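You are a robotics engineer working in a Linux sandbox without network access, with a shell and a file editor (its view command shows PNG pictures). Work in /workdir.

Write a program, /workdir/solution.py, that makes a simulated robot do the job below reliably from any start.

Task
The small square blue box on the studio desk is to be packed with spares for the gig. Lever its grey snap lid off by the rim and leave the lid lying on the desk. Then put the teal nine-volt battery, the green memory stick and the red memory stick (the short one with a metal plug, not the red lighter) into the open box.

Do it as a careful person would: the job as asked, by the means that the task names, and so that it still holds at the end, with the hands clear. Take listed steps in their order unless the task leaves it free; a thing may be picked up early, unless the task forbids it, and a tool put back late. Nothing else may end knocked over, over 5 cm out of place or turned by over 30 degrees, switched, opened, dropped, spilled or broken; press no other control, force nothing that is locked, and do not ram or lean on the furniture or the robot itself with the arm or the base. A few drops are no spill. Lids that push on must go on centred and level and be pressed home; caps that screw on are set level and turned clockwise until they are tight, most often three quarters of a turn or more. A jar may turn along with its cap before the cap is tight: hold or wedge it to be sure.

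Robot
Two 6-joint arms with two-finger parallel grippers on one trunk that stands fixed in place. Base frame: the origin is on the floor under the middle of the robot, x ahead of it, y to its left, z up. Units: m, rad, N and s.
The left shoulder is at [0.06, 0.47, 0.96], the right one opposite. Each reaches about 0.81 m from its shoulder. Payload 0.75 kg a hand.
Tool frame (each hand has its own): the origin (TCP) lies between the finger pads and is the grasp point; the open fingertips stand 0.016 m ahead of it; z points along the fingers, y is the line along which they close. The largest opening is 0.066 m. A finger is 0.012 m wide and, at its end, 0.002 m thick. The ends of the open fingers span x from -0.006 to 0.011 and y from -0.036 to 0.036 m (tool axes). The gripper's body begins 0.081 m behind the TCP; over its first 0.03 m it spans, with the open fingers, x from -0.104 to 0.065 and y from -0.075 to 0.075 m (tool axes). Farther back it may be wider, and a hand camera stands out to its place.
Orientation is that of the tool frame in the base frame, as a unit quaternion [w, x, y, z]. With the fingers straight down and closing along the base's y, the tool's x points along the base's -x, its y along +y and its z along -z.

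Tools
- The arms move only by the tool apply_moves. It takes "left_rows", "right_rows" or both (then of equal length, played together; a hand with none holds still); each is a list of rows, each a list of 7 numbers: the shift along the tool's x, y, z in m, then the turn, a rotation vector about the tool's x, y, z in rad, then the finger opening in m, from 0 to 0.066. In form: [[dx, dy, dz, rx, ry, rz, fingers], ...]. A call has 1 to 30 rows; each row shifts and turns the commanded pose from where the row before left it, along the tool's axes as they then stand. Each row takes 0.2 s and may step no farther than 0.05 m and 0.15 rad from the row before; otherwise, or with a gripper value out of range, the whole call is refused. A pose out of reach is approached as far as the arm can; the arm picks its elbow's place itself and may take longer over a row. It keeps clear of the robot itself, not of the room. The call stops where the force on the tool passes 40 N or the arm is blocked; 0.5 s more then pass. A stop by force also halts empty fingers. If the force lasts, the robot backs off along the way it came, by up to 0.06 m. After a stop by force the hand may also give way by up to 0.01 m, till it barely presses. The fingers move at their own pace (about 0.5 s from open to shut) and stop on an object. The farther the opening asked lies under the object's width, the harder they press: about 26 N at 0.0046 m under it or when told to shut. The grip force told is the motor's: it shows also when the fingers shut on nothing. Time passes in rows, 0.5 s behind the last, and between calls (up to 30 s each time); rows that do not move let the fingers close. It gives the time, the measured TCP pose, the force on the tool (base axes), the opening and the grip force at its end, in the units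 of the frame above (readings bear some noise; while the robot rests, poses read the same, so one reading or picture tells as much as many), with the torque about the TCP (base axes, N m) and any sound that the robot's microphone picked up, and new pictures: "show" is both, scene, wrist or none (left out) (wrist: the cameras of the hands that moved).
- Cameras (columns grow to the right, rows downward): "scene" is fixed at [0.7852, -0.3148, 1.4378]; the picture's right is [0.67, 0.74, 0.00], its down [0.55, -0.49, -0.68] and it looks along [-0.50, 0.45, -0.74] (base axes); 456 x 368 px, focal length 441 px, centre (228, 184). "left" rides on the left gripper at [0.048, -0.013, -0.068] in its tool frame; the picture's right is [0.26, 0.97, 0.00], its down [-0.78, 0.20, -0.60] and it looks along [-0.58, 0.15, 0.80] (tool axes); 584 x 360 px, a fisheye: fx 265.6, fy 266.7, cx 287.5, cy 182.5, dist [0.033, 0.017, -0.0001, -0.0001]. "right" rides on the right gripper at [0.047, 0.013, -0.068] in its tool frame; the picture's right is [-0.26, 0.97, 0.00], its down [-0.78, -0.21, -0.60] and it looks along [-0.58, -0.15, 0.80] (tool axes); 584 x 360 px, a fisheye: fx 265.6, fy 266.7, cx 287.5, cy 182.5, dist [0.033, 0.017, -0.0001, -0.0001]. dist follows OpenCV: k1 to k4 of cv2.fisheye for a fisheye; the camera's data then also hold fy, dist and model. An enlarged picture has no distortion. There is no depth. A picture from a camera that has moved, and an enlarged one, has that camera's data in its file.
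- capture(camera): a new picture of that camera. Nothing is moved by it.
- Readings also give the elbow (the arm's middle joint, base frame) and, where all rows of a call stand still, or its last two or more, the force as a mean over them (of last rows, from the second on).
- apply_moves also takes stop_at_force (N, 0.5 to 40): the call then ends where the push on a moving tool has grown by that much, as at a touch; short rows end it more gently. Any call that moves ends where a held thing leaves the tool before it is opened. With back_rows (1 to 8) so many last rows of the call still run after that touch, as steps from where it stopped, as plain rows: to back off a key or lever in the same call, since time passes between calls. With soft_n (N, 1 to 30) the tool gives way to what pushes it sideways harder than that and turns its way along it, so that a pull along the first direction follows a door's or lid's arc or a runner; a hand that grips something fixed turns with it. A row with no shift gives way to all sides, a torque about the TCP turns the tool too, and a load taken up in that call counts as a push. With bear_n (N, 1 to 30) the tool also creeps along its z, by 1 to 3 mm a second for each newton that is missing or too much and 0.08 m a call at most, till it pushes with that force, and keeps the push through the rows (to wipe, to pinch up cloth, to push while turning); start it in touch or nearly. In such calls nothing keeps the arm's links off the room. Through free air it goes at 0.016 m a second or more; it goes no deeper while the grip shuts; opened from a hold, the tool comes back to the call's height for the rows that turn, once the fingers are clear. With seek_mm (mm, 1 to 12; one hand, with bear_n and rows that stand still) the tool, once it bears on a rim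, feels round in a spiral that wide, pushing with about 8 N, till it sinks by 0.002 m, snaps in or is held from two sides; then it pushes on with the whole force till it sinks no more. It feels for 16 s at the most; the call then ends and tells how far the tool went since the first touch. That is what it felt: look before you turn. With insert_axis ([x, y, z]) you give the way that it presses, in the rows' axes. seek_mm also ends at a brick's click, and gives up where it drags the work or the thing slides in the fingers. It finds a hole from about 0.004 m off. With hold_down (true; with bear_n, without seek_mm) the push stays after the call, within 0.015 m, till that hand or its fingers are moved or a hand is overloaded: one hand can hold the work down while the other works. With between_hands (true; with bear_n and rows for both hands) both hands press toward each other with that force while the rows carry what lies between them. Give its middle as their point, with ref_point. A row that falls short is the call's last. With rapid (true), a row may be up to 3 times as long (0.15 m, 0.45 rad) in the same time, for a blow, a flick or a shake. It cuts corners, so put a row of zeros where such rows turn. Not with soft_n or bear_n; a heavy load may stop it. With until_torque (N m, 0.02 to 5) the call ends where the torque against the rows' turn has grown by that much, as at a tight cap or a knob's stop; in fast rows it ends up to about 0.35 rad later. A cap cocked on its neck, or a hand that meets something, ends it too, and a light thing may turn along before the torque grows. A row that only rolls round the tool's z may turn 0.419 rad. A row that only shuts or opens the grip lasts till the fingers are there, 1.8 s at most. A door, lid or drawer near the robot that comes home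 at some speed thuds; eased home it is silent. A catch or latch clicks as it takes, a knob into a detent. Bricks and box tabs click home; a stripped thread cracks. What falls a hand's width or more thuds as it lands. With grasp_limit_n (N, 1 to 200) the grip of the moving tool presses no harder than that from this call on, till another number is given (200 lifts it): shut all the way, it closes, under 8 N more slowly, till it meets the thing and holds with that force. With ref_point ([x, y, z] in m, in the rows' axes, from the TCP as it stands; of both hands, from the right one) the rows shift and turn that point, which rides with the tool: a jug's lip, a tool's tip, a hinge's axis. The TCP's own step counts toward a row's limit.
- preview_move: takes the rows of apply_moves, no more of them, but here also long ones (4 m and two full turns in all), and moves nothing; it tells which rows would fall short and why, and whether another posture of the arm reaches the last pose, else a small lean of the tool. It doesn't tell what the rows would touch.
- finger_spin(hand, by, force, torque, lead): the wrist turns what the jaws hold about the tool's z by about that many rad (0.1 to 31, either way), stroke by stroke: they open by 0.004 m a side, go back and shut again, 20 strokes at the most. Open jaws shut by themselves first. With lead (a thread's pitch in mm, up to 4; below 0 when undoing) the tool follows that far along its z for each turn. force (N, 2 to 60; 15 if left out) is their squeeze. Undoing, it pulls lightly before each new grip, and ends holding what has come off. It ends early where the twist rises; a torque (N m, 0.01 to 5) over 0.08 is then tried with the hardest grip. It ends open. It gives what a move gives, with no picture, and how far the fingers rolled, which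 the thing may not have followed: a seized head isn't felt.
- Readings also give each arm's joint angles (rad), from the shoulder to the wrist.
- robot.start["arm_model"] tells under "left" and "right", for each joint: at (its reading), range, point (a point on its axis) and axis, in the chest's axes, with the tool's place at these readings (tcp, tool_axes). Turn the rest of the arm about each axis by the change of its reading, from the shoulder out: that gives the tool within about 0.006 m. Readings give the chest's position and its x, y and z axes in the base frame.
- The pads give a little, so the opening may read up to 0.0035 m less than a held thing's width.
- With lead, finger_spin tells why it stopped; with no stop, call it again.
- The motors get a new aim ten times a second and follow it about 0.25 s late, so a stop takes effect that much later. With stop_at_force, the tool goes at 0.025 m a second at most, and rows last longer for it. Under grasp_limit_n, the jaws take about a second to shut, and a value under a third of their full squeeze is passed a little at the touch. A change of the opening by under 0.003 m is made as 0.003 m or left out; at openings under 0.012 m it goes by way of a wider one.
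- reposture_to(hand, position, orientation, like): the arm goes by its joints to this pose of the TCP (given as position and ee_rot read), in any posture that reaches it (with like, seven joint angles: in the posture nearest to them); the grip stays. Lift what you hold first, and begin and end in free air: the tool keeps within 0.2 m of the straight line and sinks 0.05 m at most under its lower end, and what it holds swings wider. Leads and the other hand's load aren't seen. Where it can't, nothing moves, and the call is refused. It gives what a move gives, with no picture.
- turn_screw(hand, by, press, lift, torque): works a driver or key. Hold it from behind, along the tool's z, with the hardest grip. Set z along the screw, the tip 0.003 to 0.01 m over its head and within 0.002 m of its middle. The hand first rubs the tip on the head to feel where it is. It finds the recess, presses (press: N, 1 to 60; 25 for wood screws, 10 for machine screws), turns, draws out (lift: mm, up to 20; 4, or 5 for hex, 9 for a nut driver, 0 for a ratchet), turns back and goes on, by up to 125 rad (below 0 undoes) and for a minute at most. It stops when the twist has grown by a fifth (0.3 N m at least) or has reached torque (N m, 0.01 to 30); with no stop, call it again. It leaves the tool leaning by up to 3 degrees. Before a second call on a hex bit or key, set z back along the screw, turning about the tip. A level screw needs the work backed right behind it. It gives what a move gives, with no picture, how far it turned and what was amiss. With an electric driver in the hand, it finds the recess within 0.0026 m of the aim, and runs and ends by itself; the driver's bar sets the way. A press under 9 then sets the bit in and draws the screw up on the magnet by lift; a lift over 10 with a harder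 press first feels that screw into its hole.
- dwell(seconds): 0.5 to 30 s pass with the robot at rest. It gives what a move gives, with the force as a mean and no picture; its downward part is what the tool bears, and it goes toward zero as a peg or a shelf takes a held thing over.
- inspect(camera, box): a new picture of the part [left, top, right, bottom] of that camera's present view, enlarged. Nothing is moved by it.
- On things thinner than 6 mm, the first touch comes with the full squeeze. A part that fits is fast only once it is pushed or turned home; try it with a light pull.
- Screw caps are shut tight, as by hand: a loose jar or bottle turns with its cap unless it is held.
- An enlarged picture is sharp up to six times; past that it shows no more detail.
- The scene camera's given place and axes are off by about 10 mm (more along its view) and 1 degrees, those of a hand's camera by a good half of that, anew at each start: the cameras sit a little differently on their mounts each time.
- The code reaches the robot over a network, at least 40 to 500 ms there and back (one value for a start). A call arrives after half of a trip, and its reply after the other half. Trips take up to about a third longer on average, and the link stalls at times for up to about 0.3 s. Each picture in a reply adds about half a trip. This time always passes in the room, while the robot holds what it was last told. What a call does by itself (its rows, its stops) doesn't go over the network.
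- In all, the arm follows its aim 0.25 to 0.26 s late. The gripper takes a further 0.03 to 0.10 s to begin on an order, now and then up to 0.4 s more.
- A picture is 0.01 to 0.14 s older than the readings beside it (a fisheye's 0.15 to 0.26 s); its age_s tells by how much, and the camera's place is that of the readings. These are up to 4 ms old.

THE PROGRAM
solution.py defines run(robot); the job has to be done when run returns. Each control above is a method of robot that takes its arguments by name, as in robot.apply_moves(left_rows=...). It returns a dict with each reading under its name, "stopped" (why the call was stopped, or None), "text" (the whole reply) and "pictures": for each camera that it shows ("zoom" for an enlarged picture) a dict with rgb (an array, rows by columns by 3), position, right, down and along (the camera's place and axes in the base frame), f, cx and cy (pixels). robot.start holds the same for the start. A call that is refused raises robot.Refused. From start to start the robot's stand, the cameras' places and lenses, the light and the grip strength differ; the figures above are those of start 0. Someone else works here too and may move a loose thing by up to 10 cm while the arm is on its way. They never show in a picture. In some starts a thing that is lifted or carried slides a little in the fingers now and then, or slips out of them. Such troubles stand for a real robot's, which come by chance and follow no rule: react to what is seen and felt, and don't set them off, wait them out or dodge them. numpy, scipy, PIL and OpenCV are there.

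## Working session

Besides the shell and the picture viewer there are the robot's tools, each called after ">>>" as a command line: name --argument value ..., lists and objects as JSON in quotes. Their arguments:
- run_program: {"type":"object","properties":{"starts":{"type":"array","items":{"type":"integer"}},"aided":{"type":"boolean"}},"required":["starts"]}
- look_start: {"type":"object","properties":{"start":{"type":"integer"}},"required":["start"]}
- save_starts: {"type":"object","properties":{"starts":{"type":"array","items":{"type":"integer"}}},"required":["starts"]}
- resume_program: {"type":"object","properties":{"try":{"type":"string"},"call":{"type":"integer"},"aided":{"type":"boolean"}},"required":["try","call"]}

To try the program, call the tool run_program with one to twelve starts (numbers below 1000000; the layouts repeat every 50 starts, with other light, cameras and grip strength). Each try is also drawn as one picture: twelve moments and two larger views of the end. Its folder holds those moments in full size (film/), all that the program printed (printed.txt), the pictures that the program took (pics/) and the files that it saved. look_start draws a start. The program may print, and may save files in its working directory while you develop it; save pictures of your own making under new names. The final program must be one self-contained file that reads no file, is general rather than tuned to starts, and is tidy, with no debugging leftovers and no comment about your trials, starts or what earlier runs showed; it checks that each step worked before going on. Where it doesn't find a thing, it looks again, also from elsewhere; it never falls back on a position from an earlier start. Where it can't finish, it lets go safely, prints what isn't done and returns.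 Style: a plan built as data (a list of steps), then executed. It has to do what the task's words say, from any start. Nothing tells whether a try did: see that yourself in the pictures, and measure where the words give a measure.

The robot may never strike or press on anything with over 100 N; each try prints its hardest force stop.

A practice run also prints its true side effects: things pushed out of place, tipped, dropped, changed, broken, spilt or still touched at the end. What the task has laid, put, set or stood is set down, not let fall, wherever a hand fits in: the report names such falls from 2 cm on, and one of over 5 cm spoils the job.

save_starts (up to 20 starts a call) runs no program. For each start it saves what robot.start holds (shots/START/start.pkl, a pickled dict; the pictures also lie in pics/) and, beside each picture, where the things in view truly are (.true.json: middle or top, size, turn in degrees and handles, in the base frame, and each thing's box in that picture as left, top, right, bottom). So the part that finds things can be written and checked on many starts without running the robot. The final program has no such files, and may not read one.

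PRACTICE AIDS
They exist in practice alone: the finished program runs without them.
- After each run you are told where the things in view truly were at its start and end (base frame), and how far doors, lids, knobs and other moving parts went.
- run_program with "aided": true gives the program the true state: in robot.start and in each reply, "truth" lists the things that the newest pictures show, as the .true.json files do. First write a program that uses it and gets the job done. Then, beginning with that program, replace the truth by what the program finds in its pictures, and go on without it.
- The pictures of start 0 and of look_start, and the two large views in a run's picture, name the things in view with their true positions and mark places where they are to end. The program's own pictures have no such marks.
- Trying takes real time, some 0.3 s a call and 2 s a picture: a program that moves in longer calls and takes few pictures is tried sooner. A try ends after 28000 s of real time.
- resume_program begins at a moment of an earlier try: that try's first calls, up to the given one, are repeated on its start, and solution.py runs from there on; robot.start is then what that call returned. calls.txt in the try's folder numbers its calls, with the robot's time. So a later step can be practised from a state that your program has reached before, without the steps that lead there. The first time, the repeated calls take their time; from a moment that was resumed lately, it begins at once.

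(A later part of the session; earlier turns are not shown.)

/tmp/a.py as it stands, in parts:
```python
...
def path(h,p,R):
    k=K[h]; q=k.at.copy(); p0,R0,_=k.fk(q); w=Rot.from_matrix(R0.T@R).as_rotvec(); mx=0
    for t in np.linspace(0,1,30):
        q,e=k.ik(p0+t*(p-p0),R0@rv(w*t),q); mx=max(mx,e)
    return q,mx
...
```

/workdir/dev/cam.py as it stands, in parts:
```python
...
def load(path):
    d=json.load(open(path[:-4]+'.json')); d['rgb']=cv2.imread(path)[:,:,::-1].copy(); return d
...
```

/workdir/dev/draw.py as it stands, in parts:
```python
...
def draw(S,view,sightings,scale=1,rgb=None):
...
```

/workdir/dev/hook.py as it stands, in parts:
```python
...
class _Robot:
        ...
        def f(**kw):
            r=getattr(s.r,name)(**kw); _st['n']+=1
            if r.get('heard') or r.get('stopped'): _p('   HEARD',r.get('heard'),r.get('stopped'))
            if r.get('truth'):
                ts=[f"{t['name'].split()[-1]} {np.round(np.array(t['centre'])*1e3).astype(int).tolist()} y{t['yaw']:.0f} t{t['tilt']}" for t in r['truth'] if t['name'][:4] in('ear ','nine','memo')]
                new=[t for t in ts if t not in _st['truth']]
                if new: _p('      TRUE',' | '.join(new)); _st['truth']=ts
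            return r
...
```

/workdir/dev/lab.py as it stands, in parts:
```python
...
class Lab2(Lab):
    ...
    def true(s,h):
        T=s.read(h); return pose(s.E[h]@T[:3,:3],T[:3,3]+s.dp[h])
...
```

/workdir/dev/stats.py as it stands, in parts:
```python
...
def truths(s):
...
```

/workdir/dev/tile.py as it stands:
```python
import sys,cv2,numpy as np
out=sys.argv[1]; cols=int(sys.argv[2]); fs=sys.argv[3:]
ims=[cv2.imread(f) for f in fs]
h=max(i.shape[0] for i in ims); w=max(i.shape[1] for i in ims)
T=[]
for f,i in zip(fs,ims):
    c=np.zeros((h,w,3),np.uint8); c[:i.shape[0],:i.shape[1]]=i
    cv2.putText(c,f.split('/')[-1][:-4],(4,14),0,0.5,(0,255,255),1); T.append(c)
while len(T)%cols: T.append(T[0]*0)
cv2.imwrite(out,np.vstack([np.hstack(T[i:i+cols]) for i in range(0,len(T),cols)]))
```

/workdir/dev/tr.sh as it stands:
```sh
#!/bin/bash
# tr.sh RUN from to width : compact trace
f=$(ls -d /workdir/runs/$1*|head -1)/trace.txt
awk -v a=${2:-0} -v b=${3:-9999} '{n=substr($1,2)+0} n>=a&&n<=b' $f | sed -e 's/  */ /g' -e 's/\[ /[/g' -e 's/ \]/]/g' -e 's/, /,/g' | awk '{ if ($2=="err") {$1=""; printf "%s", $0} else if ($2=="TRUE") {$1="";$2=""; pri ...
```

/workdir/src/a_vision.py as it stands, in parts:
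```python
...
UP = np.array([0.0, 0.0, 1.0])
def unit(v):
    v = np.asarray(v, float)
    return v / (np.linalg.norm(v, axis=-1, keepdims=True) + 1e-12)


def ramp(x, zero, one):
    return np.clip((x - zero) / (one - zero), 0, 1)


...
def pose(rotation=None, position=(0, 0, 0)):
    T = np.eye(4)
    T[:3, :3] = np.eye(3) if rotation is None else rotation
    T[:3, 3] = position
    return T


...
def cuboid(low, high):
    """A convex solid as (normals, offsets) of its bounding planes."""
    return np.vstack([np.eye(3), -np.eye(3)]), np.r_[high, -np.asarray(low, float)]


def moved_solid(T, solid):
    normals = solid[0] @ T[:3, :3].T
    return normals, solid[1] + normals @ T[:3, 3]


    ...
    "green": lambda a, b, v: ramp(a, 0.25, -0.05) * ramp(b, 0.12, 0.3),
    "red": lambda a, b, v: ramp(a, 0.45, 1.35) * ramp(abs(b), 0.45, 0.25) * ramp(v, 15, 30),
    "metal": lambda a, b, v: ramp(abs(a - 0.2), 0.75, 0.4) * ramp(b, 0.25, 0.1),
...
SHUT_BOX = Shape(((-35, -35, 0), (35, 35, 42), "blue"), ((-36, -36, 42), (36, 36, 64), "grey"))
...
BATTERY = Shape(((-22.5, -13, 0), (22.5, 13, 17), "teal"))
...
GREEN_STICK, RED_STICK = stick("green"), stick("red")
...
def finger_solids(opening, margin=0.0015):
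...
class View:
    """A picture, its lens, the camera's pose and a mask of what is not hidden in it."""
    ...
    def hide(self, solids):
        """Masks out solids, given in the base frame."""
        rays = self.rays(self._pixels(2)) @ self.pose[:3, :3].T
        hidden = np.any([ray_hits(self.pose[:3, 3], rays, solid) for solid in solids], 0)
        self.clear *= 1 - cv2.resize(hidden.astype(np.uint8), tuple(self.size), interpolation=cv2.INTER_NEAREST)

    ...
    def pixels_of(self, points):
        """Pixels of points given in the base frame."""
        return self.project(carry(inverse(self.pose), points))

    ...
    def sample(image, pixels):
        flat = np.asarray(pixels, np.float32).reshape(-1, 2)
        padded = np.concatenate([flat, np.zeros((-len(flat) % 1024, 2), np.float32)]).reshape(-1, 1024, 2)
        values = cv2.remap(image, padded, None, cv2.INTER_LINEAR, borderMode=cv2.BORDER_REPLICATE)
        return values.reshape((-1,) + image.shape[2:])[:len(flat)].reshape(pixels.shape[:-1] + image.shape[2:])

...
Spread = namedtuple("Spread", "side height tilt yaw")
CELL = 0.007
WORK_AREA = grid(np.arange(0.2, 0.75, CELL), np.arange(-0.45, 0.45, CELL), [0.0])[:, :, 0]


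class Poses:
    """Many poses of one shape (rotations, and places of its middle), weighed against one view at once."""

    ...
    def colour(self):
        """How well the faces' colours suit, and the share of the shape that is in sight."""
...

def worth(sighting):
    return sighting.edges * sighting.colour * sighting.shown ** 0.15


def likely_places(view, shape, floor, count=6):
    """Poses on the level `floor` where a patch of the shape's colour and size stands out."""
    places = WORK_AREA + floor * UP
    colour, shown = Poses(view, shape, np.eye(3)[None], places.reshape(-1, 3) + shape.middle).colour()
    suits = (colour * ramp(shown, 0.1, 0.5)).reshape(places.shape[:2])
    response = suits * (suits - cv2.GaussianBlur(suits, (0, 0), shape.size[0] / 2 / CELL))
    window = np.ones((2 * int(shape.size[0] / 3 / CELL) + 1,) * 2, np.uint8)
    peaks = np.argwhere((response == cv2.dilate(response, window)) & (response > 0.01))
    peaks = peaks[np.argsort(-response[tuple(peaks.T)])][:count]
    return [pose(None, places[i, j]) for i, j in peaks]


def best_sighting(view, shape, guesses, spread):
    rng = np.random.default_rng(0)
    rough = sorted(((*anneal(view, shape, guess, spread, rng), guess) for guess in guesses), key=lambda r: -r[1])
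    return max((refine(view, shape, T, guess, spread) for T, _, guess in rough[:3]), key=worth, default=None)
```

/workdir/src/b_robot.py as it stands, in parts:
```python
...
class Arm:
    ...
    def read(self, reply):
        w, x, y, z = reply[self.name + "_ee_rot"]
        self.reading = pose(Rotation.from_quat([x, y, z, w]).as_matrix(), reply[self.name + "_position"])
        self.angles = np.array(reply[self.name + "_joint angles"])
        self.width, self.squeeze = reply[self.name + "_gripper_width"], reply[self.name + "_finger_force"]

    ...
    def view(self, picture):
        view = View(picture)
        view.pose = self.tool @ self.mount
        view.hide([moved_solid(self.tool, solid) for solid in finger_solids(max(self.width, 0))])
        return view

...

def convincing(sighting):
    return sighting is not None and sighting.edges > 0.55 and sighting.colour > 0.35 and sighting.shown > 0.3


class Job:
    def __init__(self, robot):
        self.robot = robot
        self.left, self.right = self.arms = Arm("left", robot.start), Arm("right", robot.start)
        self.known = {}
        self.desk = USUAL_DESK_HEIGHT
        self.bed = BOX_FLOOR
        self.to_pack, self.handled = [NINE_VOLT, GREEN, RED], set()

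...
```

>>> run_program --starts '[1,2]' --aided true

```text
start 1: the program ran to its end; ended at 29 s after 17 calls; force stops 0; side effects: none; picture: runs/040_start1/film.png
truly, at the start (base frame, m): ear plug box middle [0.49, 0.13, 0.771], turned -90.0 degrees; nine volt battery middle [0.53, -0.09, 0.792], turned -90.0 degrees; memory stick middle [0.476, -0.03, 0.787], turned -90.0 degrees; memory stick middle [0.566, -0.02, 0.787], turned -90.0 degrees; ear plug box lid middle [0.49, 0.13, 0.803], turned -90.0 degrees; laptop lid middle [0.526, -0.141, 0.78], turned to -0.0 degrees (shut 0.0, open 103.0); laptop middle [0.533, -0.141, 0.761], turned -86.0 degrees; video adapter middle [0.62, 0.165, 0.755], turned 76.0 degrees; white adapter lead middle [0.565, 0.077, 0.759]; usb plug middle [0.566, 0.07, 0.754], turned 80.0 degrees; loose usb cable middle [0.659, 0.182, 0.755]; usb plug middle [0.677, 0.316, 0.754], turned -62.0 degrees; first f key middle [0.514, -0.474, 0.856], turned to -0.0 degrees (shut 0.0, open 4.0); red keyboard octave down button middle [0.625, -0.421, 0.88], slid to -0.0 (shut 0.0, open 0.002); first f sharp key middle [0.534, -0.486, 0.865], turned to -0.0 degrees (shut 0.0, open 6.0); loose audio cable middle [0.752, 0.159, 0.763]
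truly, at the end (base frame, m): ear plug box middle [0.49, 0.13, 0.771], turned -90.0 degrees; nine volt battery middle [0.53, -0.09, 0.792], turned -90.0 degrees; memory stick middle [0.476, -0.03, 0.787], turned -90.0 degrees; memory stick middle [0.566, -0.02, 0.787], turned -90.0 degrees; ear plug box lid middle [0.49, 0.13, 0.803], turned -90.0 degrees; laptop lid middle [0.526, -0.141, 0.78], turned to -0.0 degrees (shut 0.0, open 103.0); first b key middle [0.515, -0.544, 0.856], turned to -0.0 degrees (shut 0.0, open 4.0); second c key middle [0.515, -0.564, 0.856], turned to -0.0 degrees (shut 0.0, open 4.0); red keyboard octave down button middle [0.625, -0.421, 0.88], slid to -0.0 (shut 0.0, open 0.002); laptop middle [0.533, -0.141, 0.761], turned -86.0 degrees; red keyboard arp button middle [0.625, -0.451, 0.88], slid to -0.0 (shut 0.0, open 0.002); second c sharp key middle [0.535, -0.576, 0.865], turned to -0.0 degrees (shut 0.0, open 6.0); red keyboard hold button middle [0.626, -0.481, 0.88], slid to -0.0 (shut 0.0, open 0.002); second d sharp key middle [0.535, -0.599, 0.865], turned to -0.0 degrees (shut 0.0, open 6.0); second e key middle [0.516, -0.612, 0.856], turned to -0.0 degrees (shut 0.0, open 4.0); white adapter lead middle [0.565, 0.077, 0.759]
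truly, parts that move: laptop lid turns from 0 (shut) to 103 (open) degrees: -0 at the start, -0 to -0 on the way, -0 at the end; first f key turns from 0 (shut) to 4 (open) degrees: -0 at the start, -0 to -0 on the way, -0 at the end; red keyboard octave down button slides from 0 (shut) to 2 (open) mm: -0 at the start, -0 to -0 on the way, -0 at the end; first f sharp key turns from 0 (shut) to 6 (open) degrees: -0 at the start, -0 to -0 on the way, -0 at the end; red keyboard octave up button slides from 0 (shut) to 2 (open) mm: -0 at the start, -0 to -0 on the way, -0 at the end; red keyboard cutoff knob turns from 0 (shut) to 270 (open) degrees: 108 at the start, 108 to 108 on the way, 108 at the end; first b key turns from 0 (shut) to 4 (open) degrees: -0 at the start, -0 to -0 on the way, -0 at the end; second c key turns from 0 (shut) to 4 (open) degrees: -0 at the start, -0 to -0 on the way, -0 at the end
lever the lid off and lay it on the desk: the box is out of reach
lever the lid off and lay it on the desk: the box is out of reach
lever the lid off and lay it on the desk: the box is out of reach
lever the lid off and lay it on the desk: the box is out of reach
lever the lid off and lay it on the desk: the box is out of reach
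Not done: lever the lid off and lay it on the desk; put the battery into the box; put the green memory stick into the box; put the red memory stick into the box

start 2: the program ran to its end; ended at 180 s after 104 calls; force stops 0; side effects: none; picture: runs/040_start2/film.png
truly, at the start (base frame, m): ear plug box middle [0.39, 0.08, 0.771], turned -90.0 degrees; nine volt battery middle [0.43, -0.14, 0.792], turned -90.0 degrees; memory stick middle [0.376, -0.08, 0.787], turned -90.0 degrees; memory stick middle [0.466, -0.07, 0.787], turned -90.0 degrees; laptop lid middle [0.426, -0.191, 0.78], turned to -0.0 degrees (shut 0.0, open 103.0); ear plug box lid middle [0.39, 0.08, 0.803], turned -90.0 degrees; laptop middle [0.433, -0.191, 0.761], turned -86.0 degrees; white adapter lead middle [0.465, 0.027, 0.759]; usb plug middle [0.466, 0.02, 0.754], turned 80.0 degrees; jack plug middle [0.522, 0.006, 0.754], turned 13.0 degrees; usb plug middle [0.574, -0.019, 0.754], turned 38.0 degrees; video adapter middle [0.52, 0.115, 0.755], turned 76.0 degrees; loose usb cable middle [0.559, 0.132, 0.755]; usb hub lead middle [0.628, -0.226, 0.754]; usb hub middle [0.666, -0.07, 0.76], turned -78.0 degrees; lighter middle [0.649, 0.032, 0.757], turned -164.0 degrees
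truly, at the end (base frame, m): ear plug box middle [0.39, 0.076, 0.771], turned -90.0 degrees; nine volt battery middle [0.393, 0.074, 0.762], turned 0.0 degrees; memory stick middle [0.376, -0.08, 0.787], turned -90.0 degrees; memory stick middle [0.391, 0.078, 0.775], turned -41.0 degrees; ear plug box lid middle [0.4, 0.196, 0.761], turned -92.0 degrees; laptop lid middle [0.426, -0.191, 0.78], turned to -0.0 degrees (shut 0.0, open 103.0); kick fader middle [0.364, -0.498, 0.815], slid to -0.0 (shut 0.0, open 0.08); laptop middle [0.433, -0.191, 0.761], turned -86.0 degrees; first f key middle [0.414, -0.524, 0.856], turned to -0.0 degrees (shut 0.0, open 4.0); snare fader middle [0.364, -0.533, 0.815], slid to -0.0 (shut 0.0, open 0.08); first g key middle [0.41, -0.548, 0.855], turned to -0.0 degrees (shut 0.0, open 4.0); first a key middle [0.41, -0.57, 0.855], turned to -0.0 degrees (shut 0.0, open 4.0); hats fader middle [0.364, -0.567, 0.815], slid to -0.0 (shut 0.0, open 0.08); first b key middle [0.415, -0.594, 0.856], turned to -0.0 degrees (shut 0.0, open 4.0); bass fader middle [0.364, -0.602, 0.815], slid to -0.0 (shut 0.0, open 0.08); usb plug middle [0.577, 0.266, 0.754], turned -62.0 degrees
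truly, parts that move: laptop lid turns from 0 (shut) to 103 (open) degrees: -0 at the start, -0 to -0 on the way, -0 at the end; kick fader slides from 0 (shut) to 80 (open) mm: -0 at the start, -0 to -0 on the way, -0 at the end; first f key turns from 0 (shut) to 4 (open) degrees: -0 at the start, -0 to -0 on the way, -0 at the end; snare fader slides from 0 (shut) to 80 (open) mm: -0 at the start, -0 to -0 on the way, -0 at the end; first f sharp key turns from 0 (shut) to 6 (open) degrees: -0 at the start, -0 to -0 on the way, -0 at the end; first g key turns from 0 (shut) to 4 (open) degrees: -0 at the start, -0 to -0 on the way, -0 at the end; first g sharp key turns from 0 (shut) to 6 (open) degrees: -0 at the start, -0 to -0 on the way, -0 at the end; first a key turns from 0 (shut) to 4 (open) degrees: -0 at the start, -0 to -0 on the way, -0 at the end
put the red memory stick into the box: the red memory stick is not where it was
put the red memory stick into the box: the red memory stick is not where it was
put the red memory stick into the box: the red memory stick is not where it was
put the red memory stick into the box: the red memory stick is not where it was
put the red memory stick into the box: the red memory stick is not where it was
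Not done: put the red memory stick into the box
```

```bash
cd /workdir; dev/tr.sh 040_start2 0 200 130 | grep -e RED -e "==" | tail -42; dev/tr.sh 040_start2 66 74 130 | grep -v BOX
```

```text
[38] == pick right battery Grip(angle=180,pitch=64)
[46] == lower_into_box right battery
[51] == let_go right
[53] == look_into_box right battery
[58] == pick right green memory stick Grip(angle=0,pitch=68)
[67] == lower_into_box right green memory stick
[73] == let_go right
[75] == look_into_box right green memory stick
[77] == pick right red memory stick Grip(angle=0,pitch=68)
 v079_047 RED_STICK near e0.77 c0.26 s1.00 at 388,-86,769 yaw3 lean4 d 4,-6,-9
 v079_048 RED_STICK wide e0.51 c0.41 s1.00 at 316,-169,755 yaw95 lean0 d -66,-90,-7
[79] == recover
 v080_049 RED_STICK wide e0.79 c0.59 s1.00 at 362,-79,785 yaw-2 lean0 d 15,-0,23
 v081_050 RED_STICK wide e0.57 c0.45 s1.00 at 315,-179,753 yaw97 lean0 d 3,-2,-9
[81] == pick right red memory stick Grip(angle=0,pitch=68)
 v082_051 RED_STICK near e0.32 c0.01 s1.00 at 301,-176,735 yaw98 lean0 d -14,4,-17
 v082_052 RED_STICK wide e0.70 c0.59 s0.57 at 407,23,707 yaw1 lean5 d 25,88,-55
[82] == recover
 v083_053 RED_STICK wide e0.84 c0.60 s1.00 at 367,-80,793 yaw-0 lean1 d 20,-1,31
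 v084_054 RED_STICK wide e0.50 c0.43 s1.00 at 321,-186,739 yaw97 lean0 d 9,-9,-23
 v085_055 RED_STICK wide e0.27 c0.44 s0.90 at 541,-415,723 yaw65 lean0 d -51,-322,-38
 v087_056 RED_STICK wide e0.90 c0.62 s0.76 at 387,-80,767 yaw-0 lean0 d -2,6,5
[87] == pick right red memory stick Grip(angle=0,pitch=68)
 v089_057 RED_STICK near e0.83 c0.28 s1.00 at 393,-90,770 yaw3 lean6 d 6,-10,4
 v089_058 RED_STICK wide e0.83 c0.28 s1.00 at 393,-90,770 yaw3 lean6 d 74,87,8
[89] == recover
 v090_059 RED_STICK wide e0.80 c0.60 s1.00 at 361,-79,784 yaw-2 lean0 d 14,-0,22
 v091_060 RED_STICK wide e0.54 c0.41 s1.00 at 325,-194,748 yaw98 lean0 d 6,-3,-13
 v092_061 RED_STICK wide e0.39 c0.37 s0.76 at 545,-430,741 yaw62 lean0 d -68,-351,-21
 v094_062 RED_STICK wide e0.86 c0.65 s0.76 at 388,-82,763 yaw-1 lean0 d -1,4,2
[94] == pick right red memory stick Grip(angle=0,pitch=68)
 v096_063 RED_STICK near e0.70 c0.29 s1.00 at 393,-90,770 yaw4 lean6 d 4,-8,7
 v096_064 RED_STICK wide e0.71 c0.28 s1.00 at 394,-90,768 yaw4 lean7 d 75,87,7
[96] == recover
 v097_065 RED_STICK wide e0.80 c0.59 s1.00 at 359,-79,781 yaw-2 lean0 d 12,-0,19
 v098_066 RED_STICK wide e0.54 c0.44 s1.00 at 324,-192,750 yaw98 lean0 d 5,-1,-11
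 v099_067 RED_STICK wide e0.38 c0.38 s0.67 at 657,-83,727 yaw-56 lean0 d 44,-4,-35
 v101_068 RED_STICK wide e0.87 c0.63 s0.76 at 388,-82,763 yaw-0 lean1 d -1,4,1
[101] == pick right red memory stick Grip(angle=0,pitch=68)
 v103_069 RED_STICK near e0.77 c0.25 s1.00 at 392,-90,770 yaw4 lean6 d 4,-8,7
 v103_070 RED_STICK wide e0.75 c0.25 s1.00 at 392,-90,770 yaw4 lean6 d 73,87,9
[103] == recover

  T  stick [468,-73,788] y-90 t1
[66] r 470,-77,800 lag -1,0,7 w16.6 f33
  T  stick [468,-73,813] y-90 t1
[67] r 469,-77,824 lag -5,-5,-22 w16.6 f33 err -1,-0,-1
[67] == lower_into_box right green memory stick
  T  stick [373,65,841] y-50 t1 | lid [400,196,761] y-92 t0
[68] r 375,60,849 lag -1,-4,-2 w16.6 f34 err -3,-2,-3
 v068_041 GREEN_STICK hand e0.79 c0.87 s0.85 at 378,62,830 yaw43 lean2 d -2,-2,3
  T  stick [386,74,806] y-40 t2
[69] r 388,69,813 lag -3,-3,-1 w16.6 f34 err -4,-3,-6
 v069_043 GREEN_STICK hand e0.82 c0.93 s0.84 at 390,71,794 yaw52 lean2 d 0,0,-0
  T  stick [393,80,804] y-40 t1
[70] r 395,74,812 lag 0,0,4 w16.6 f33
  T  stick [393,79,802] y-40 t1
[71] r 394,74,809 lag 1,-3,-20 w16.6 f33
  T  stick [392,80,805] y-40 t1
[72] r 394,74,812 lag 1,-3,-21 w16.6 f32 err 1,3,4
  T  stick [391,77,777] y-40 t2
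[73] r 393,72,785 lag 1,2,7 w16.6 f33 err 0,-0,-1
[73] == let_go right
  T  stick [391,78,775] y-41 t0
[74] r 393,72,784 lag 2,3,7 w24.8 f0
```

```bash
cd /workdir; d=runs/040_start2; python3 dev/tile.py viz/t.png 2 $d/v079_047*.jpg $d/v081_050*.jpg $d/v087_056*.jpg $d/v089_057*.jpg
```

```text
(no output)
```

View /workdir/viz/t.png

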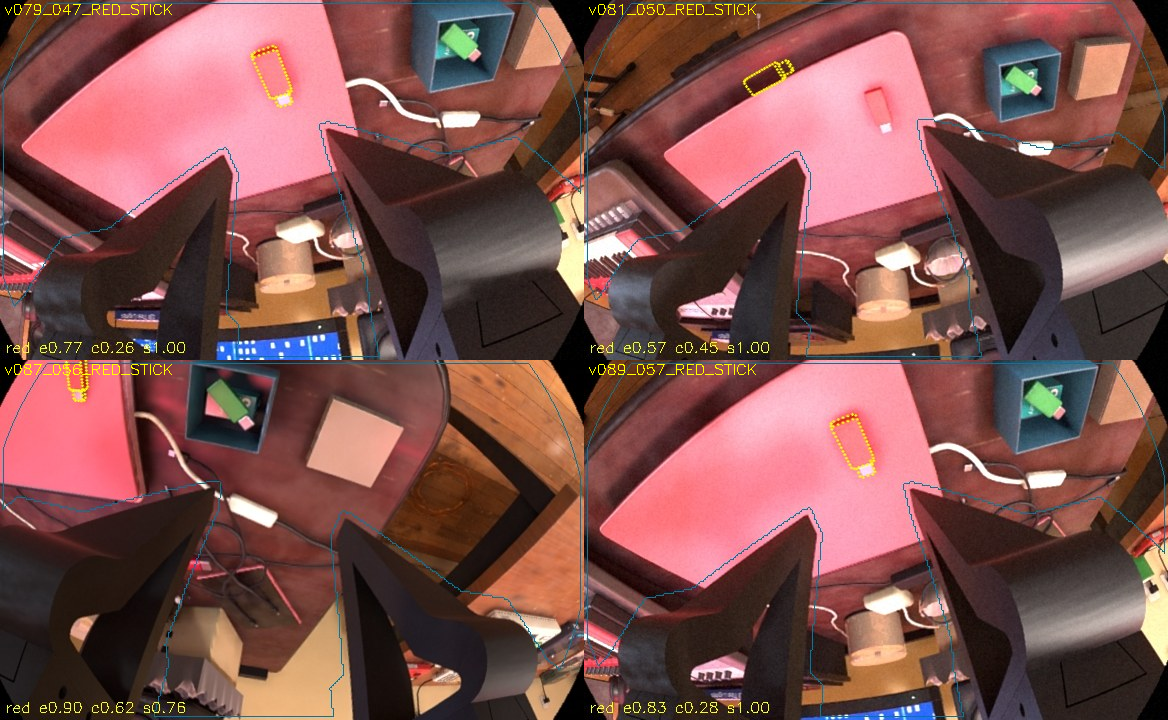

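```bash
cd /workdir; cat dev/t_scene.py; cat dev/draw.py; python3 -c "
import json;d=json.load(open('shots/2/pics/000_right.true.json'));print(str(d)[:700])"
```

```text
import sys,pickle,time,numpy as np,cv2
sys.path[:0]=['/workdir/src','/workdir/dev']
import a_vision as S
from stats import truths
from draw import draw
np.set_printoptions(precision=0,suppress=True,linewidth=200)
cam=sys.argv[1]
for s in range(int(sys.argv[2]),int(sys.argv[3])):
    st=pickle.load(open(f'shots/{s}/start.pkl','rb')); tr=truths(s)
    v=S.View(st['pictures'][cam]); out=[]; txt=''; t=time.time()
    if cam!='scene':
        q=st[cam+'_ee_rot']; H=S.pose(S.Rotation.from_quat(q[1:]+q[:1]).as_matrix(),st[cam+'_position'])
        v.hide([S.moved_solid(H,x) for x in S.finger_solids(0.066,0.004)])
    for n,sh,fl,sp in(('box',S.SHUT_BOX,.75,S.Spread(.012,.04,.03,.6)),('battery',S.BATTERY,.77,S.Spread(.006,.02,.03,1.2)),('green',S.GREEN_STICK,.77,S.Spread(.005,.02,.03,2.5)),('red',S.RED_STICK,.77,S.Spread(.005,.02,.03,2.5))):
        r=S.best_sighting(v,sh,S.likely_places(v,sh,fl),sp); out.append(r)
        if r is None: txt+=' | none'+' '*32; continue
        e=(r.pose[:3,3]-tr[n])*1e3
        txt+=f" | {'  ' if np.linalg.norm(e)<50 else 'XX'}{e[0]:4.0f}{e[1]:5.0f}{e[2]:4.0f} y{S.wrapped(S.heading(r.pose),90 if n=='box' else 180 if n=='battery' else 360):4.0f} e{r.edges*100:3.0f} c{r.colour*100:3.0f}"
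    print(f'{s:2d} {time.time()-t:.1f}s',txt)
    cv2.imwrite(f'/tmp/d_{cam}_{s}.png',draw(S,v,out,1,st['pictures'][cam]['rgb']))
import cv2,numpy as np
def draw(S,view,sightings,scale=1,rgb=None):
    im=np.clip(view.tone**2-4,0,255).astype(np.uint8)[:,:,::-1].copy() if rgb is None else np.asarray(rgb,np.uint8)[:,:,::-1].copy()
    im=cv2.resize(im,None,fx=scale,fy=scale,interpolation=cv2.INTER_CUBIC)
    m=cv2.resize((view.clear>.5).astype(np.uint8),None,fx=scale,fy=scale,interpolation=cv2.INTER_NEAREST)
    cs,_=cv2.findContours(m,cv2.RETR_LIST,cv2.CHAIN_APPROX_NONE); cv2.drawContours(im,cs,-1,(160,120,0),1)
    for k,s in enumerate(sightings):
        if s is None: continue
        sh=s.shape; T=s.pose
        ok=sh.edges_facing(S.carry(S.inverse(T),view.pose[:3,3]))
        uv=(view.pixels_of(S.carry(T,sh.edge[ok]))+.5)*scale-.5
        for u in uv: cv2.circle(im,tuple(int(k) for k in np.round(np.clip(u,-999,9999)*8)),6,(0,255,255),-1,cv2.LINE_AA,3)
        cv2.putText(im,f'{sh.colours[0]} e{s.edges:.2f} c{s.colour:.2f} s{s.shown:.2f}',(5,im.shape[0]-8-16*k),0,.5,(0,255,255),1)
    return im
{'time_s': 0.0, 'things': [{'name': 'ear plug box', 'centre': [0.39, 0.08, 0.771], 'size': [0.07, 0.07, 0.042], 'yaw': -90.0, 'tilt': 0, 'foot_top_z': [0.75, 0.792], 'box': [389, 26, 466, 110]}, {'name': 'nine volt battery', 'centre': [0.43, -0.14, 0.792], 'size': [0.026, 0.045, 0.017], 'yaw': -90.0, 'tilt': 0, 'foot_top_z': [0.783, 0.8], 'box': [251, 130, 285, 173]}, {'name': 'memory stick', 'centre': [0.376, -0.08, 0.787], 'size': [0.018, 0.052, 0.008], 'yaw': -90.0, 'tilt': 0, 'foot_top_z': [0.783, 0.791], 'box': [289, 69, 314, 116]}, {'name': 'memory stick', 'centre': [0.466, -0.07, 0.787], 'size': [0.018, 0.052, 0.008], 'yaw': -90.0, 'tilt': 0, 'foot_top_z': [0.783, 0.791],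 'box': [319,
```

```bash
cd /workdir; cat > dev/crops.py <<'EOF'
import json,cv2,numpy as np,pickle
T=[]
for s in range(40):
    st=pickle.load(open(f'shots/{s}/start.pkl','rb')); row=[]
    for cam in ('right','scene'):
        th=[t for t in json.load(open(f'shots/{s}/pics/000_{cam}.true.json'))['things'] if t['name']=='memory stick']
        im=np.asarray(st['pictures'][cam]['rgb'],np.uint8)[:,:,::-1]; c=np.zeros((64,64,3),np.uint8)
        if th:
            t=min(th,key=lambda t:t['centre'][0]); b=t['box']; c=cv2.getRectSubPix(im.copy(),(64,64),((b[0]+b[2])/2,(b[1]+b[3])/2))
        row.append(c)
    c=np.hstack(row); cv2.putText(c,str(s),(1,10),0,.35,(255,255,0),1); T.append(c)
cv2.imwrite('viz/t.png',np.vstack([np.hstack(T[i:i+8]) for i in range(0,40,8)]))
EOF
python3 dev/crops.py
```

```text
Traceback (most recent call last):
  File "/workdir/dev/crops.py", line 9, in <module>
    t=min(th,key=lambda t:t['centre'][0]); b=t['box']; c=cv2.getRectSubPix(im.copy(),(64,64),((b[0]+b[2])/2,(b[1]+b[3])/2))
                                             ~^^^^^^^
KeyError: 'box'
```

View /workdir/viz/t.png

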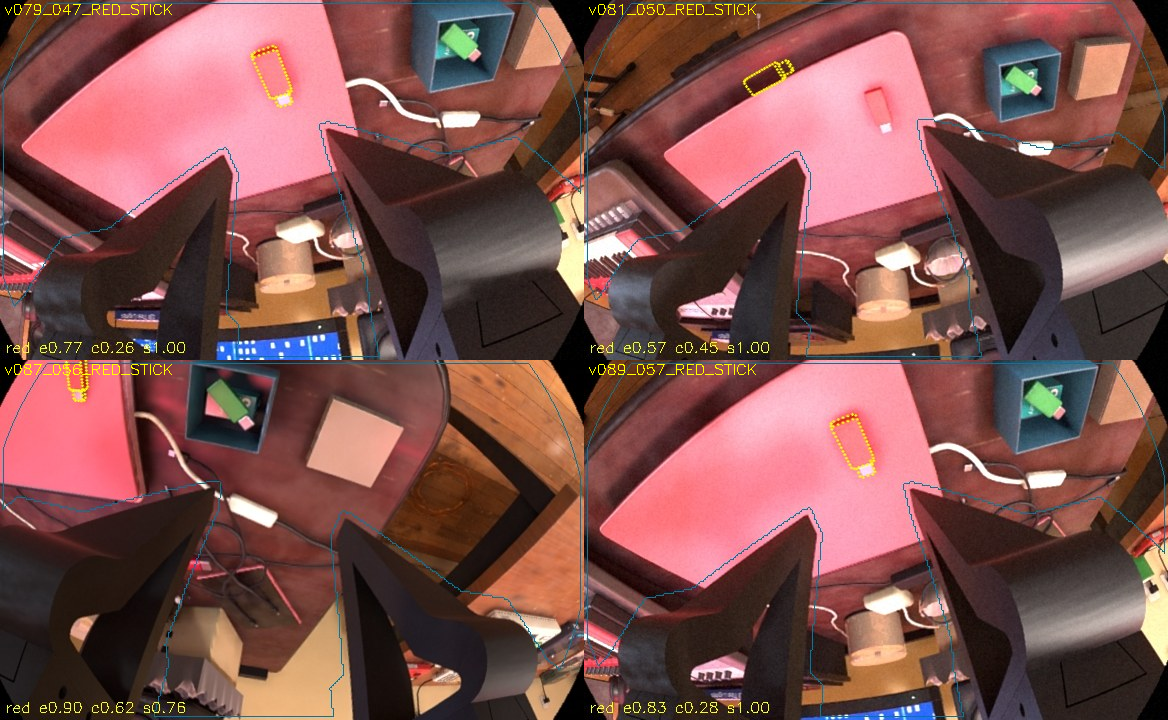

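```bash
cd /workdir; sed -i "s/if t\['name'\]=='memory stick'\]/if t['name']=='memory stick' and 'box' in t]/" dev/crops.py; python3 dev/crops.py
```

```text
(no output)
```

View /workdir/viz/t.png

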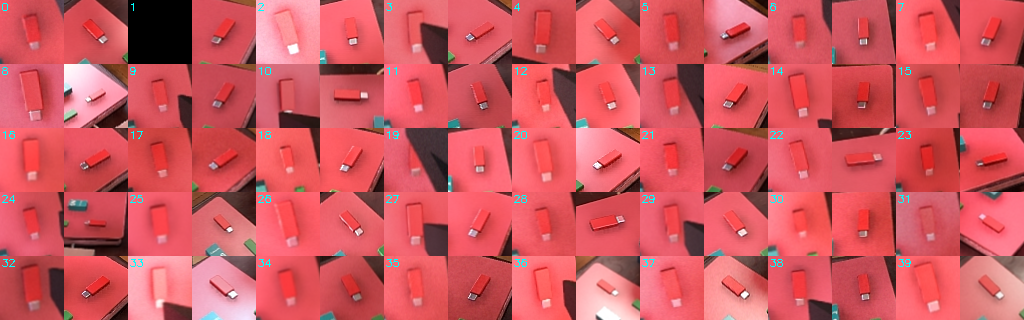

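```bash
cd /workdir; cat > dev/bench.py <<'EOF'
import sys,pickle,time,numpy as np,cv2
from multiprocessing import Pool
sys.path[:0]=['/workdir/dev']
cv2.setNumThreads(1)
exec(open('/workdir/src/a_vision.py').read()+open('/workdir/src/b_robot.py').read())
from stats import truths
from draw import draw
import types; S=types.SimpleNamespace(carry=carry,inverse=inverse)
TH=dict(box=SHUT_BOX,battery=BATTERY,green=GREEN_STICK,red=RED_STICK)
def wide(v,sh):
    fl=.75 if sh is SHUT_BOX else .77
    return best_sighting(v,sh,likely_places(v,sh,fl),Spread(sh.size[1]/5,0.025,0.04,0.5 if sh.size[0]==sh.size[1] else 2.0)),fl
def one(a):
    s,cam,n=a; sh=TH[n]
    st=pickle.load(open(f'/workdir/shots/{s}/start.pkl','rb')); tr=truths(s)[n]
    v=View(st['pictures'][cam])
    if cam!='scene':
        q=st[cam+'_ee_rot']; H=pose(Rotation.from_quat(q[1:]+q[:1]).as_matrix(),st[cam+'_position'])
        v.hide([moved_solid(H,x) for x in finger_solids(0.066,0.004)])
    vis=Poses(v,sh,np.eye(3)[None],(tr+sh.middle)[None]).colour()[1][0]
    r,fl=wide(v,sh); ok=r is not None and np.linalg.norm((r.pose[:3,3]-tr)[:2])<.04
    v.hide([cuboid(tr-[.055,.05,.0],tr+[.055,.05,.03])]); f,_=wide(v,sh)
    fok=f is not None and abs(f.pose[2,3]-fl)<.045
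    if (vis>.8 and not(ok and convincing(r))) or (fok and convincing(f)): cv2.imwrite(f'/tmp/b_{n}_{cam}_{s}.png',draw(S,v,[r,f],1,st['pictures'][cam]['rgb']))
    return s,vis,ok,r,f if fok else None
if __name__=='__main__':
  with Pool(2) as P:
    for n in sys.argv[1].split(','):
      for cam in sys.argv[2].split(','):
        t=time.time(); R=P.map(one,[(s,cam,n) for s in range(40)]); V=[r for r in R if r[1]>.8]
        good=[r for r in V if r[2] and convincing(r[3])]
        print(n,cam,f'{len(good)}/{len(V)} {time.time()-t:.0f}s  e',np.percentile([r[3].edges for r in good],[0,10,50]).round(2),'c',np.percentile([r[3].colour for r in good],[0,10,50]).round(2))
        print('   miss',*[f"{r[0]}:{'ok' if r[2] else 'X'} e{r[3].edges:.2f}c{r[3].colour:.2f}" if r[3] else f'{r[0]}:none' for r in V if r not in good])
        print('   false',*[f"{r[0]}:e{r[4].edges:.2f}c{r[4].colour:.2f}s{r[4].shown:.1f}" for r in R if r[4] and convincing(r[4])])
EOF
sed -i 's/    return s,vis,ok,r,f if fok else None/    return s,vis,ok,r and r._replace(shape=None,pose=None),f._replace(shape=None,pose=None) if fok else None/' dev/bench.py; python3 dev/bench.py red,green,battery,box right,scene
```

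```text
red right 28/31 12s  e [0.57 0.68 0.81] c [0.58 0.64 0.8 ]
   miss 2:X e0.60c0.27 31:X e0.45c0.51 33:X e0.93c0.36
   false 0:e0.72c0.46s1.0 3:e0.60c0.49s1.0 9:e0.65c0.41s0.5 18:e0.57c0.85s1.0 20:e0.57c0.38s0.8 23:e0.71c0.66s0.5 24:e0.62c0.36s0.9 28:e0.80c0.56s1.0 34:e0.75c0.35s0.8 35:e0.63c0.59s0.6 39:e0.60c0.49s1.0
red scene 28/40 11s  e [0.8  0.84 0.89] c [0.47 0.63 0.85]
   miss 5:X e0.91c0.87 8:X e0.61c0.58 9:X e0.92c0.90 15:X e0.89c0.96 17:X e0.84c0.95 18:X e0.61c0.73 20:X e0.89c0.61 21:X e0.81c0.93 27:X e0.78c0.74 33:X e0.48c0.21 36:X e0.62c0.94 39:X e0.93c0.59
   false 8:e0.61c0.58s1.0 13:e0.69c0.38s0.5 20:e0.57c0.45s1.0 26:e0.71c0.52s0.4 27:e0.65c0.38s1.0 36:e0.62c0.94s0.4 37:e0.76c0.35s1.0
green right 27/27 5s  e [0.81 0.88 0.93] c [0.75 0.8  0.84]
   miss
   false
green scene 34/40 3s  e [0.66 0.81 0.93] c [0.47 0.79 0.88]
   miss 5:X e0.92c0.84 8:ok e0.82c0.12 9:X e0.93c0.87 15:X e0.89c0.94 24:X e0.92c0.55 33:ok e0.88c0.23
   false
battery right 37/40 14s  e [0.84 0.91 1.  ] c [0.47 0.65 0.92]
   miss 0:X e0.94c0.95 20:ok e0.96c0.35 35:X e1.00c0.82
   false 1:e0.58c0.52s0.9 3:e0.66c0.53s0.7 10:e0.57c0.56s1.0 24:e0.67c0.42s1.0 29:e0.62c0.42s1.0 38:e0.65c0.40s1.0 39:e0.64c0.36s1.0
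battery scene 32/40 12s  e [0.83 0.86 0.93] c [0.51 0.73 0.87]
   miss 0:X e0.88c0.94 1:X e0.84c0.91 3:X e0.97c0.96 4:X e0.82c0.93 9:X e0.93c0.89 15:X e0.90c0.87 24:X e0.97c0.83 38:X e0.96c0.91
   false 2:e0.55c0.38s1.0 3:e0.58c0.55s1.0 13:e0.62c0.48s0.9 14:e0.82c0.40s0.6 19:e0.73c0.37s1.0 30:e0.79c0.39s0.9 36:e0.59c0.37s1.0
box right 9/11 33s  e [0.95 0.95 0.97] c [0.8  0.82 0.9 ]
   miss 4:X e0.79c0.99 35:X e0.92c0.86
   false 4:e0.94c0.90s0.3 16:e0.56c0.46s0.5
box scene 39/40 32s  e [0.75 0.88 0.94] c [0.73 0.8  0.91]
   miss 8:X e0.58c0.39
   false 8:e0.58c0.39s0.5 22:e0.91c0.50s0.3
```

```bash
cd /workdir; python3 - <<'EOF'
p='src/a_vision.py'; s=open(p).read()
def rep(a,b):
    global s
    assert s.count(a)==1,(s.count(a),a)
    s=s.replace(a,b)
def between(a,b,new):
    global s
    i=s.index(a); j=s.index(b,i); s=s[:i]+new+s[j:]
rep('''"red": lambda a, b, v: ramp(a, 0.45, 1.35) *''','''"red": lambda a, b, v: ramp(a * (1 + 1.5 * ramp(v, 140, 210)), 0.45, 1.35) *''')
between("def likely_places","def best_sighting",'''def likely_places(view, shape, floor, count=8):
    """Poses on the level `floor` where a patch of the shape's colour and size stands out."""
    places, cells = WORK_AREA + floor * UP, shape.size[0] / CELL
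    colour, shown = Poses(view, shape, np.eye(3)[None], places.reshape(-1, 3) + shape.middle).colour()
    suits = (colour * ramp(shown, 0.1, 0.5)).reshape(places.shape[:2])
    tone = (15 * view.sample(view.tone, view.pixels_of(places + 2 * shape.middle))).astype(np.uint8)
    oddness = np.linalg.norm(tone - cv2.medianBlur(tone, 2 * int(0.6 * cells) + 1).astype(float), axis=2)
    oddness = cv2.GaussianBlur(ramp(oddness, 4, 25), (0, 0), cells / 6)
    response = suits * oddness * (suits - cv2.GaussianBlur(suits, (0, 0), cells / 2) + 0.15)
    window = np.ones((2 * int(cells / 3) + 1,) * 2, np.uint8)
    peaks = np.argwhere((response == cv2.dilate(response, window)) & (response > 0.003))
    peaks = peaks[np.argsort(-response[tuple(peaks.T)])][:count]
    return [pose(None, places[i, j]) for i, j in peaks]


''')
rep('''def worth(sighting):
    return sighting.edges * sighting.colour * sighting.shown ** 0.15
''','''def worth(sighting):
    return sighting.edges * sighting.colour * sighting.shown ** 0.15 if sighting else 0.0


def plausible(sighting):
    """Good enough for a thing that is expected there."""
    return sighting is not None and sighting.edges > 0.55 and sighting.colour > 0.2 and sighting.shown > 0.3


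def convincing(sighting):
    return plausible(sighting) and worth(sighting) > 0.42
''')
open(p,'w').write(s)
p='src/b_robot.py'; s=open(p).read()
between("def convincing","class Job","")
open(p,'w').write(s)
p='dev/bench.py'; s=open(p).read()
rep("np.linalg.norm((r.pose[:3,3]-tr)[:2])<.04","np.linalg.norm(np.cross(r.pose[:3,3]-tr,unit(tr-v.pose[:3,3])))<.028")
rep("v.hide([cuboid(tr-[.055,.05,.0],tr+[.055,.05,.03])])","v.hide([cuboid(tr-sh.size[0]*np.array([1,1,0]),tr+sh.size[[0,0,2]]+[0,0,.02])])")
open(p,'w').write(s)
EOF
python3 dev/bench.py red,green,battery,box right,scene
```

```text
red right 24/31 15s  e [0.63 0.68 0.81] c [0.67 0.7  0.81]
   miss 2:X e0.33c0.67 7:X e0.67c0.78 8:X e0.85c0.64 14:X e0.85c0.82 31:X e0.45c0.51 33:X e0.36c0.64 35:X e0.81c0.71
   false 18:e0.57c0.85s1.0 23:e0.71c0.66s0.5 28:e0.80c0.56s1.0
red scene 33/40 13s  e [0.66 0.82 0.89] c [0.65 0.69 0.86]
   miss 8:X e0.69c0.63 24:X e0.96c0.89 25:ok e0.84c0.50 33:ok e0.59c0.51 34:X e0.91c0.94 36:X e0.62c0.94 39:X e0.50c0.74
   false 8:e0.69c0.63s1.0 36:e0.62c0.94s0.4
green right 23/27 11s  e [0.81 0.88 0.93] c [0.75 0.8  0.84]
   miss 7:X e0.93c0.81 8:X e0.93c0.87 22:X e0.97c0.89 24:X e0.91c0.85
   false
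green scene 35/40 5s  e [0.66 0.82 0.93] c [0.47 0.81 0.88]
   miss 8:ok e0.82c0.12 23:X e0.89c0.66 24:X e0.92c0.55 33:ok e0.88c0.23 34:X e0.98c0.92
   false
battery right 34/40 21s  e [0.84 0.92 1.  ] c [0.47 0.69 0.92]
   miss 7:X e1.00c0.94 8:X e0.91c0.86 14:X e0.94c0.59 20:ok e0.96c0.35 27:X e1.00c0.94 35:X e1.00c0.82
   false
battery scene 37/40 18s  e [0.82 0.85 0.93] c [0.51 0.73 0.89]
   miss 23:X e0.99c0.92 24:X e0.97c0.83 34:X e0.84c0.87
   false
box right 6/11 42s  e [0.95 0.96 0.97] c [0.83 0.86 0.92]
   miss 4:X e0.86c0.98 14:X e0.98c0.95 26:X e0.99c0.80 33:X e0.95c0.86 35:X e0.92c0.86
   false
box scene 37/40 38s  e [0.8  0.88 0.94] c [0.73 0.8  0.9 ]
   miss 8:ok e0.92c0.38 24:X e0.88c0.95 25:X e0.96c0.94
   false
```

```bash
cd /workdir; sed -i 's/)))<.028/)))<.045/' dev/bench.py; python3 dev/tile.py viz/t.png 3 /tmp/b_red_right_{2,31,33}.png /tmp/b_red_scene_{8,36,39}.png
```

```text
(no output)
```

View /workdir/viz/t.png

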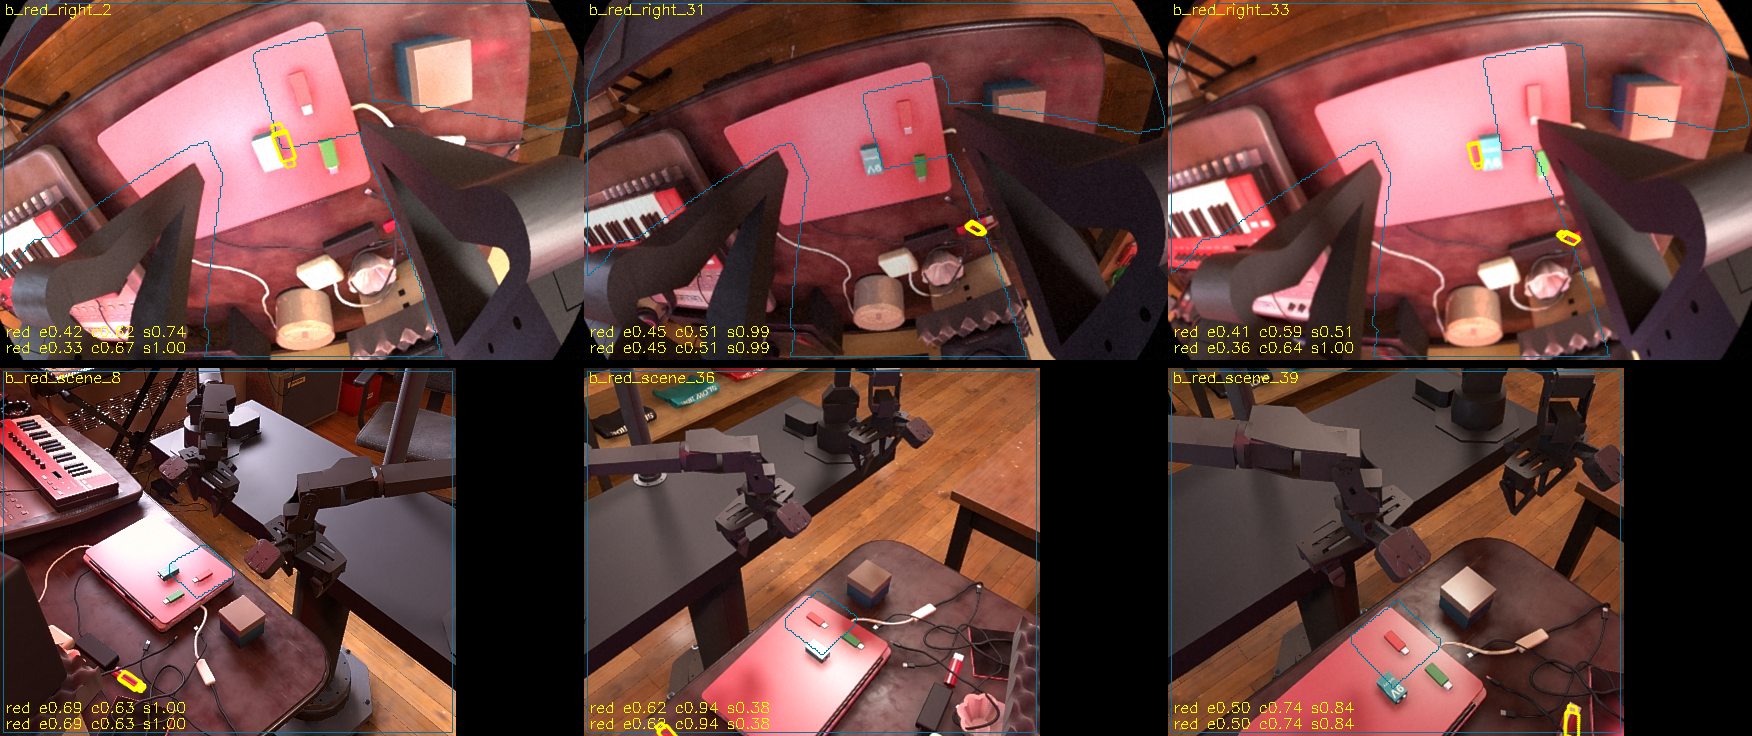

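```bash
cd /workdir; python3 - <<'EOF'
p='src/a_vision.py'; s=open(p).read()
def rep(a,b):
    global s
    assert s.count(a)==1,(s.count(a),a)
    s=s.replace(a,b)
rep("    response = suits * oddness * (suits - cv2.GaussianBlur(suits, (0, 0), cells / 2) + 0.15)\n",
"    response = IN_REACH * suits * oddness * (1 + 2 * np.maximum(suits - cv2.GaussianBlur(suits, (0, 0), cells / 2), 0))\n")
rep("(response > 0.003))","(response > 0.02))")
rep("count=8):","count=10):")
rep("[0.0])[:, :, 0]\n\n\nclass Poses","[0.0])[:, :, 0]\nIN_REACH = np.hypot(WORK_AREA[..., 0] - 0.06, abs(WORK_AREA[..., 1]) - 0.47) < 0.72\n\n\nclass Poses")
open(p,'w').write(s)
EOF
python3 dev/bench.py red,green,battery,box right,scene
```

```text
red right 28/31 16s  e [0.63 0.66 0.81] c [0.64 0.68 0.8 ]
   miss 2:X e0.40c0.60 31:X e0.51c0.51 33:X e0.37c0.64
   false 28:e0.80c0.56s1.0
red scene 35/40 14s  e [0.66 0.82 0.89] c [0.65 0.69 0.87]
   miss 8:X e0.70c0.62 25:ok e0.84c0.50 33:ok e0.75c0.54 36:X e0.62c0.94 39:ok e0.82c0.43
   false 36:e0.62c0.94s0.4
green right 27/27 9s  e [0.81 0.88 0.93] c [0.75 0.8  0.84]
   miss
   false
green scene 38/40 5s  e [0.66 0.84 0.92] c [0.47 0.75 0.87]
   miss 8:ok e0.82c0.12 33:ok e0.88c0.23
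   false
battery right 39/40 22s  e [0.84 0.91 1.  ] c [0.47 0.66 0.92]
   miss 20:ok e0.96c0.35
   false
battery scene 40/40 19s  e [0.82 0.84 0.93] c [0.51 0.73 0.88]
   miss
   false
box right 10/11 41s  e [0.86 0.94 0.97] c [0.8  0.83 0.92]
   miss 35:X e0.92c0.86
   false
box scene 39/40 44s  e [0.82 0.88 0.94] c [0.73 0.8  0.9 ]
   miss 8:ok e0.92c0.38
   false
```

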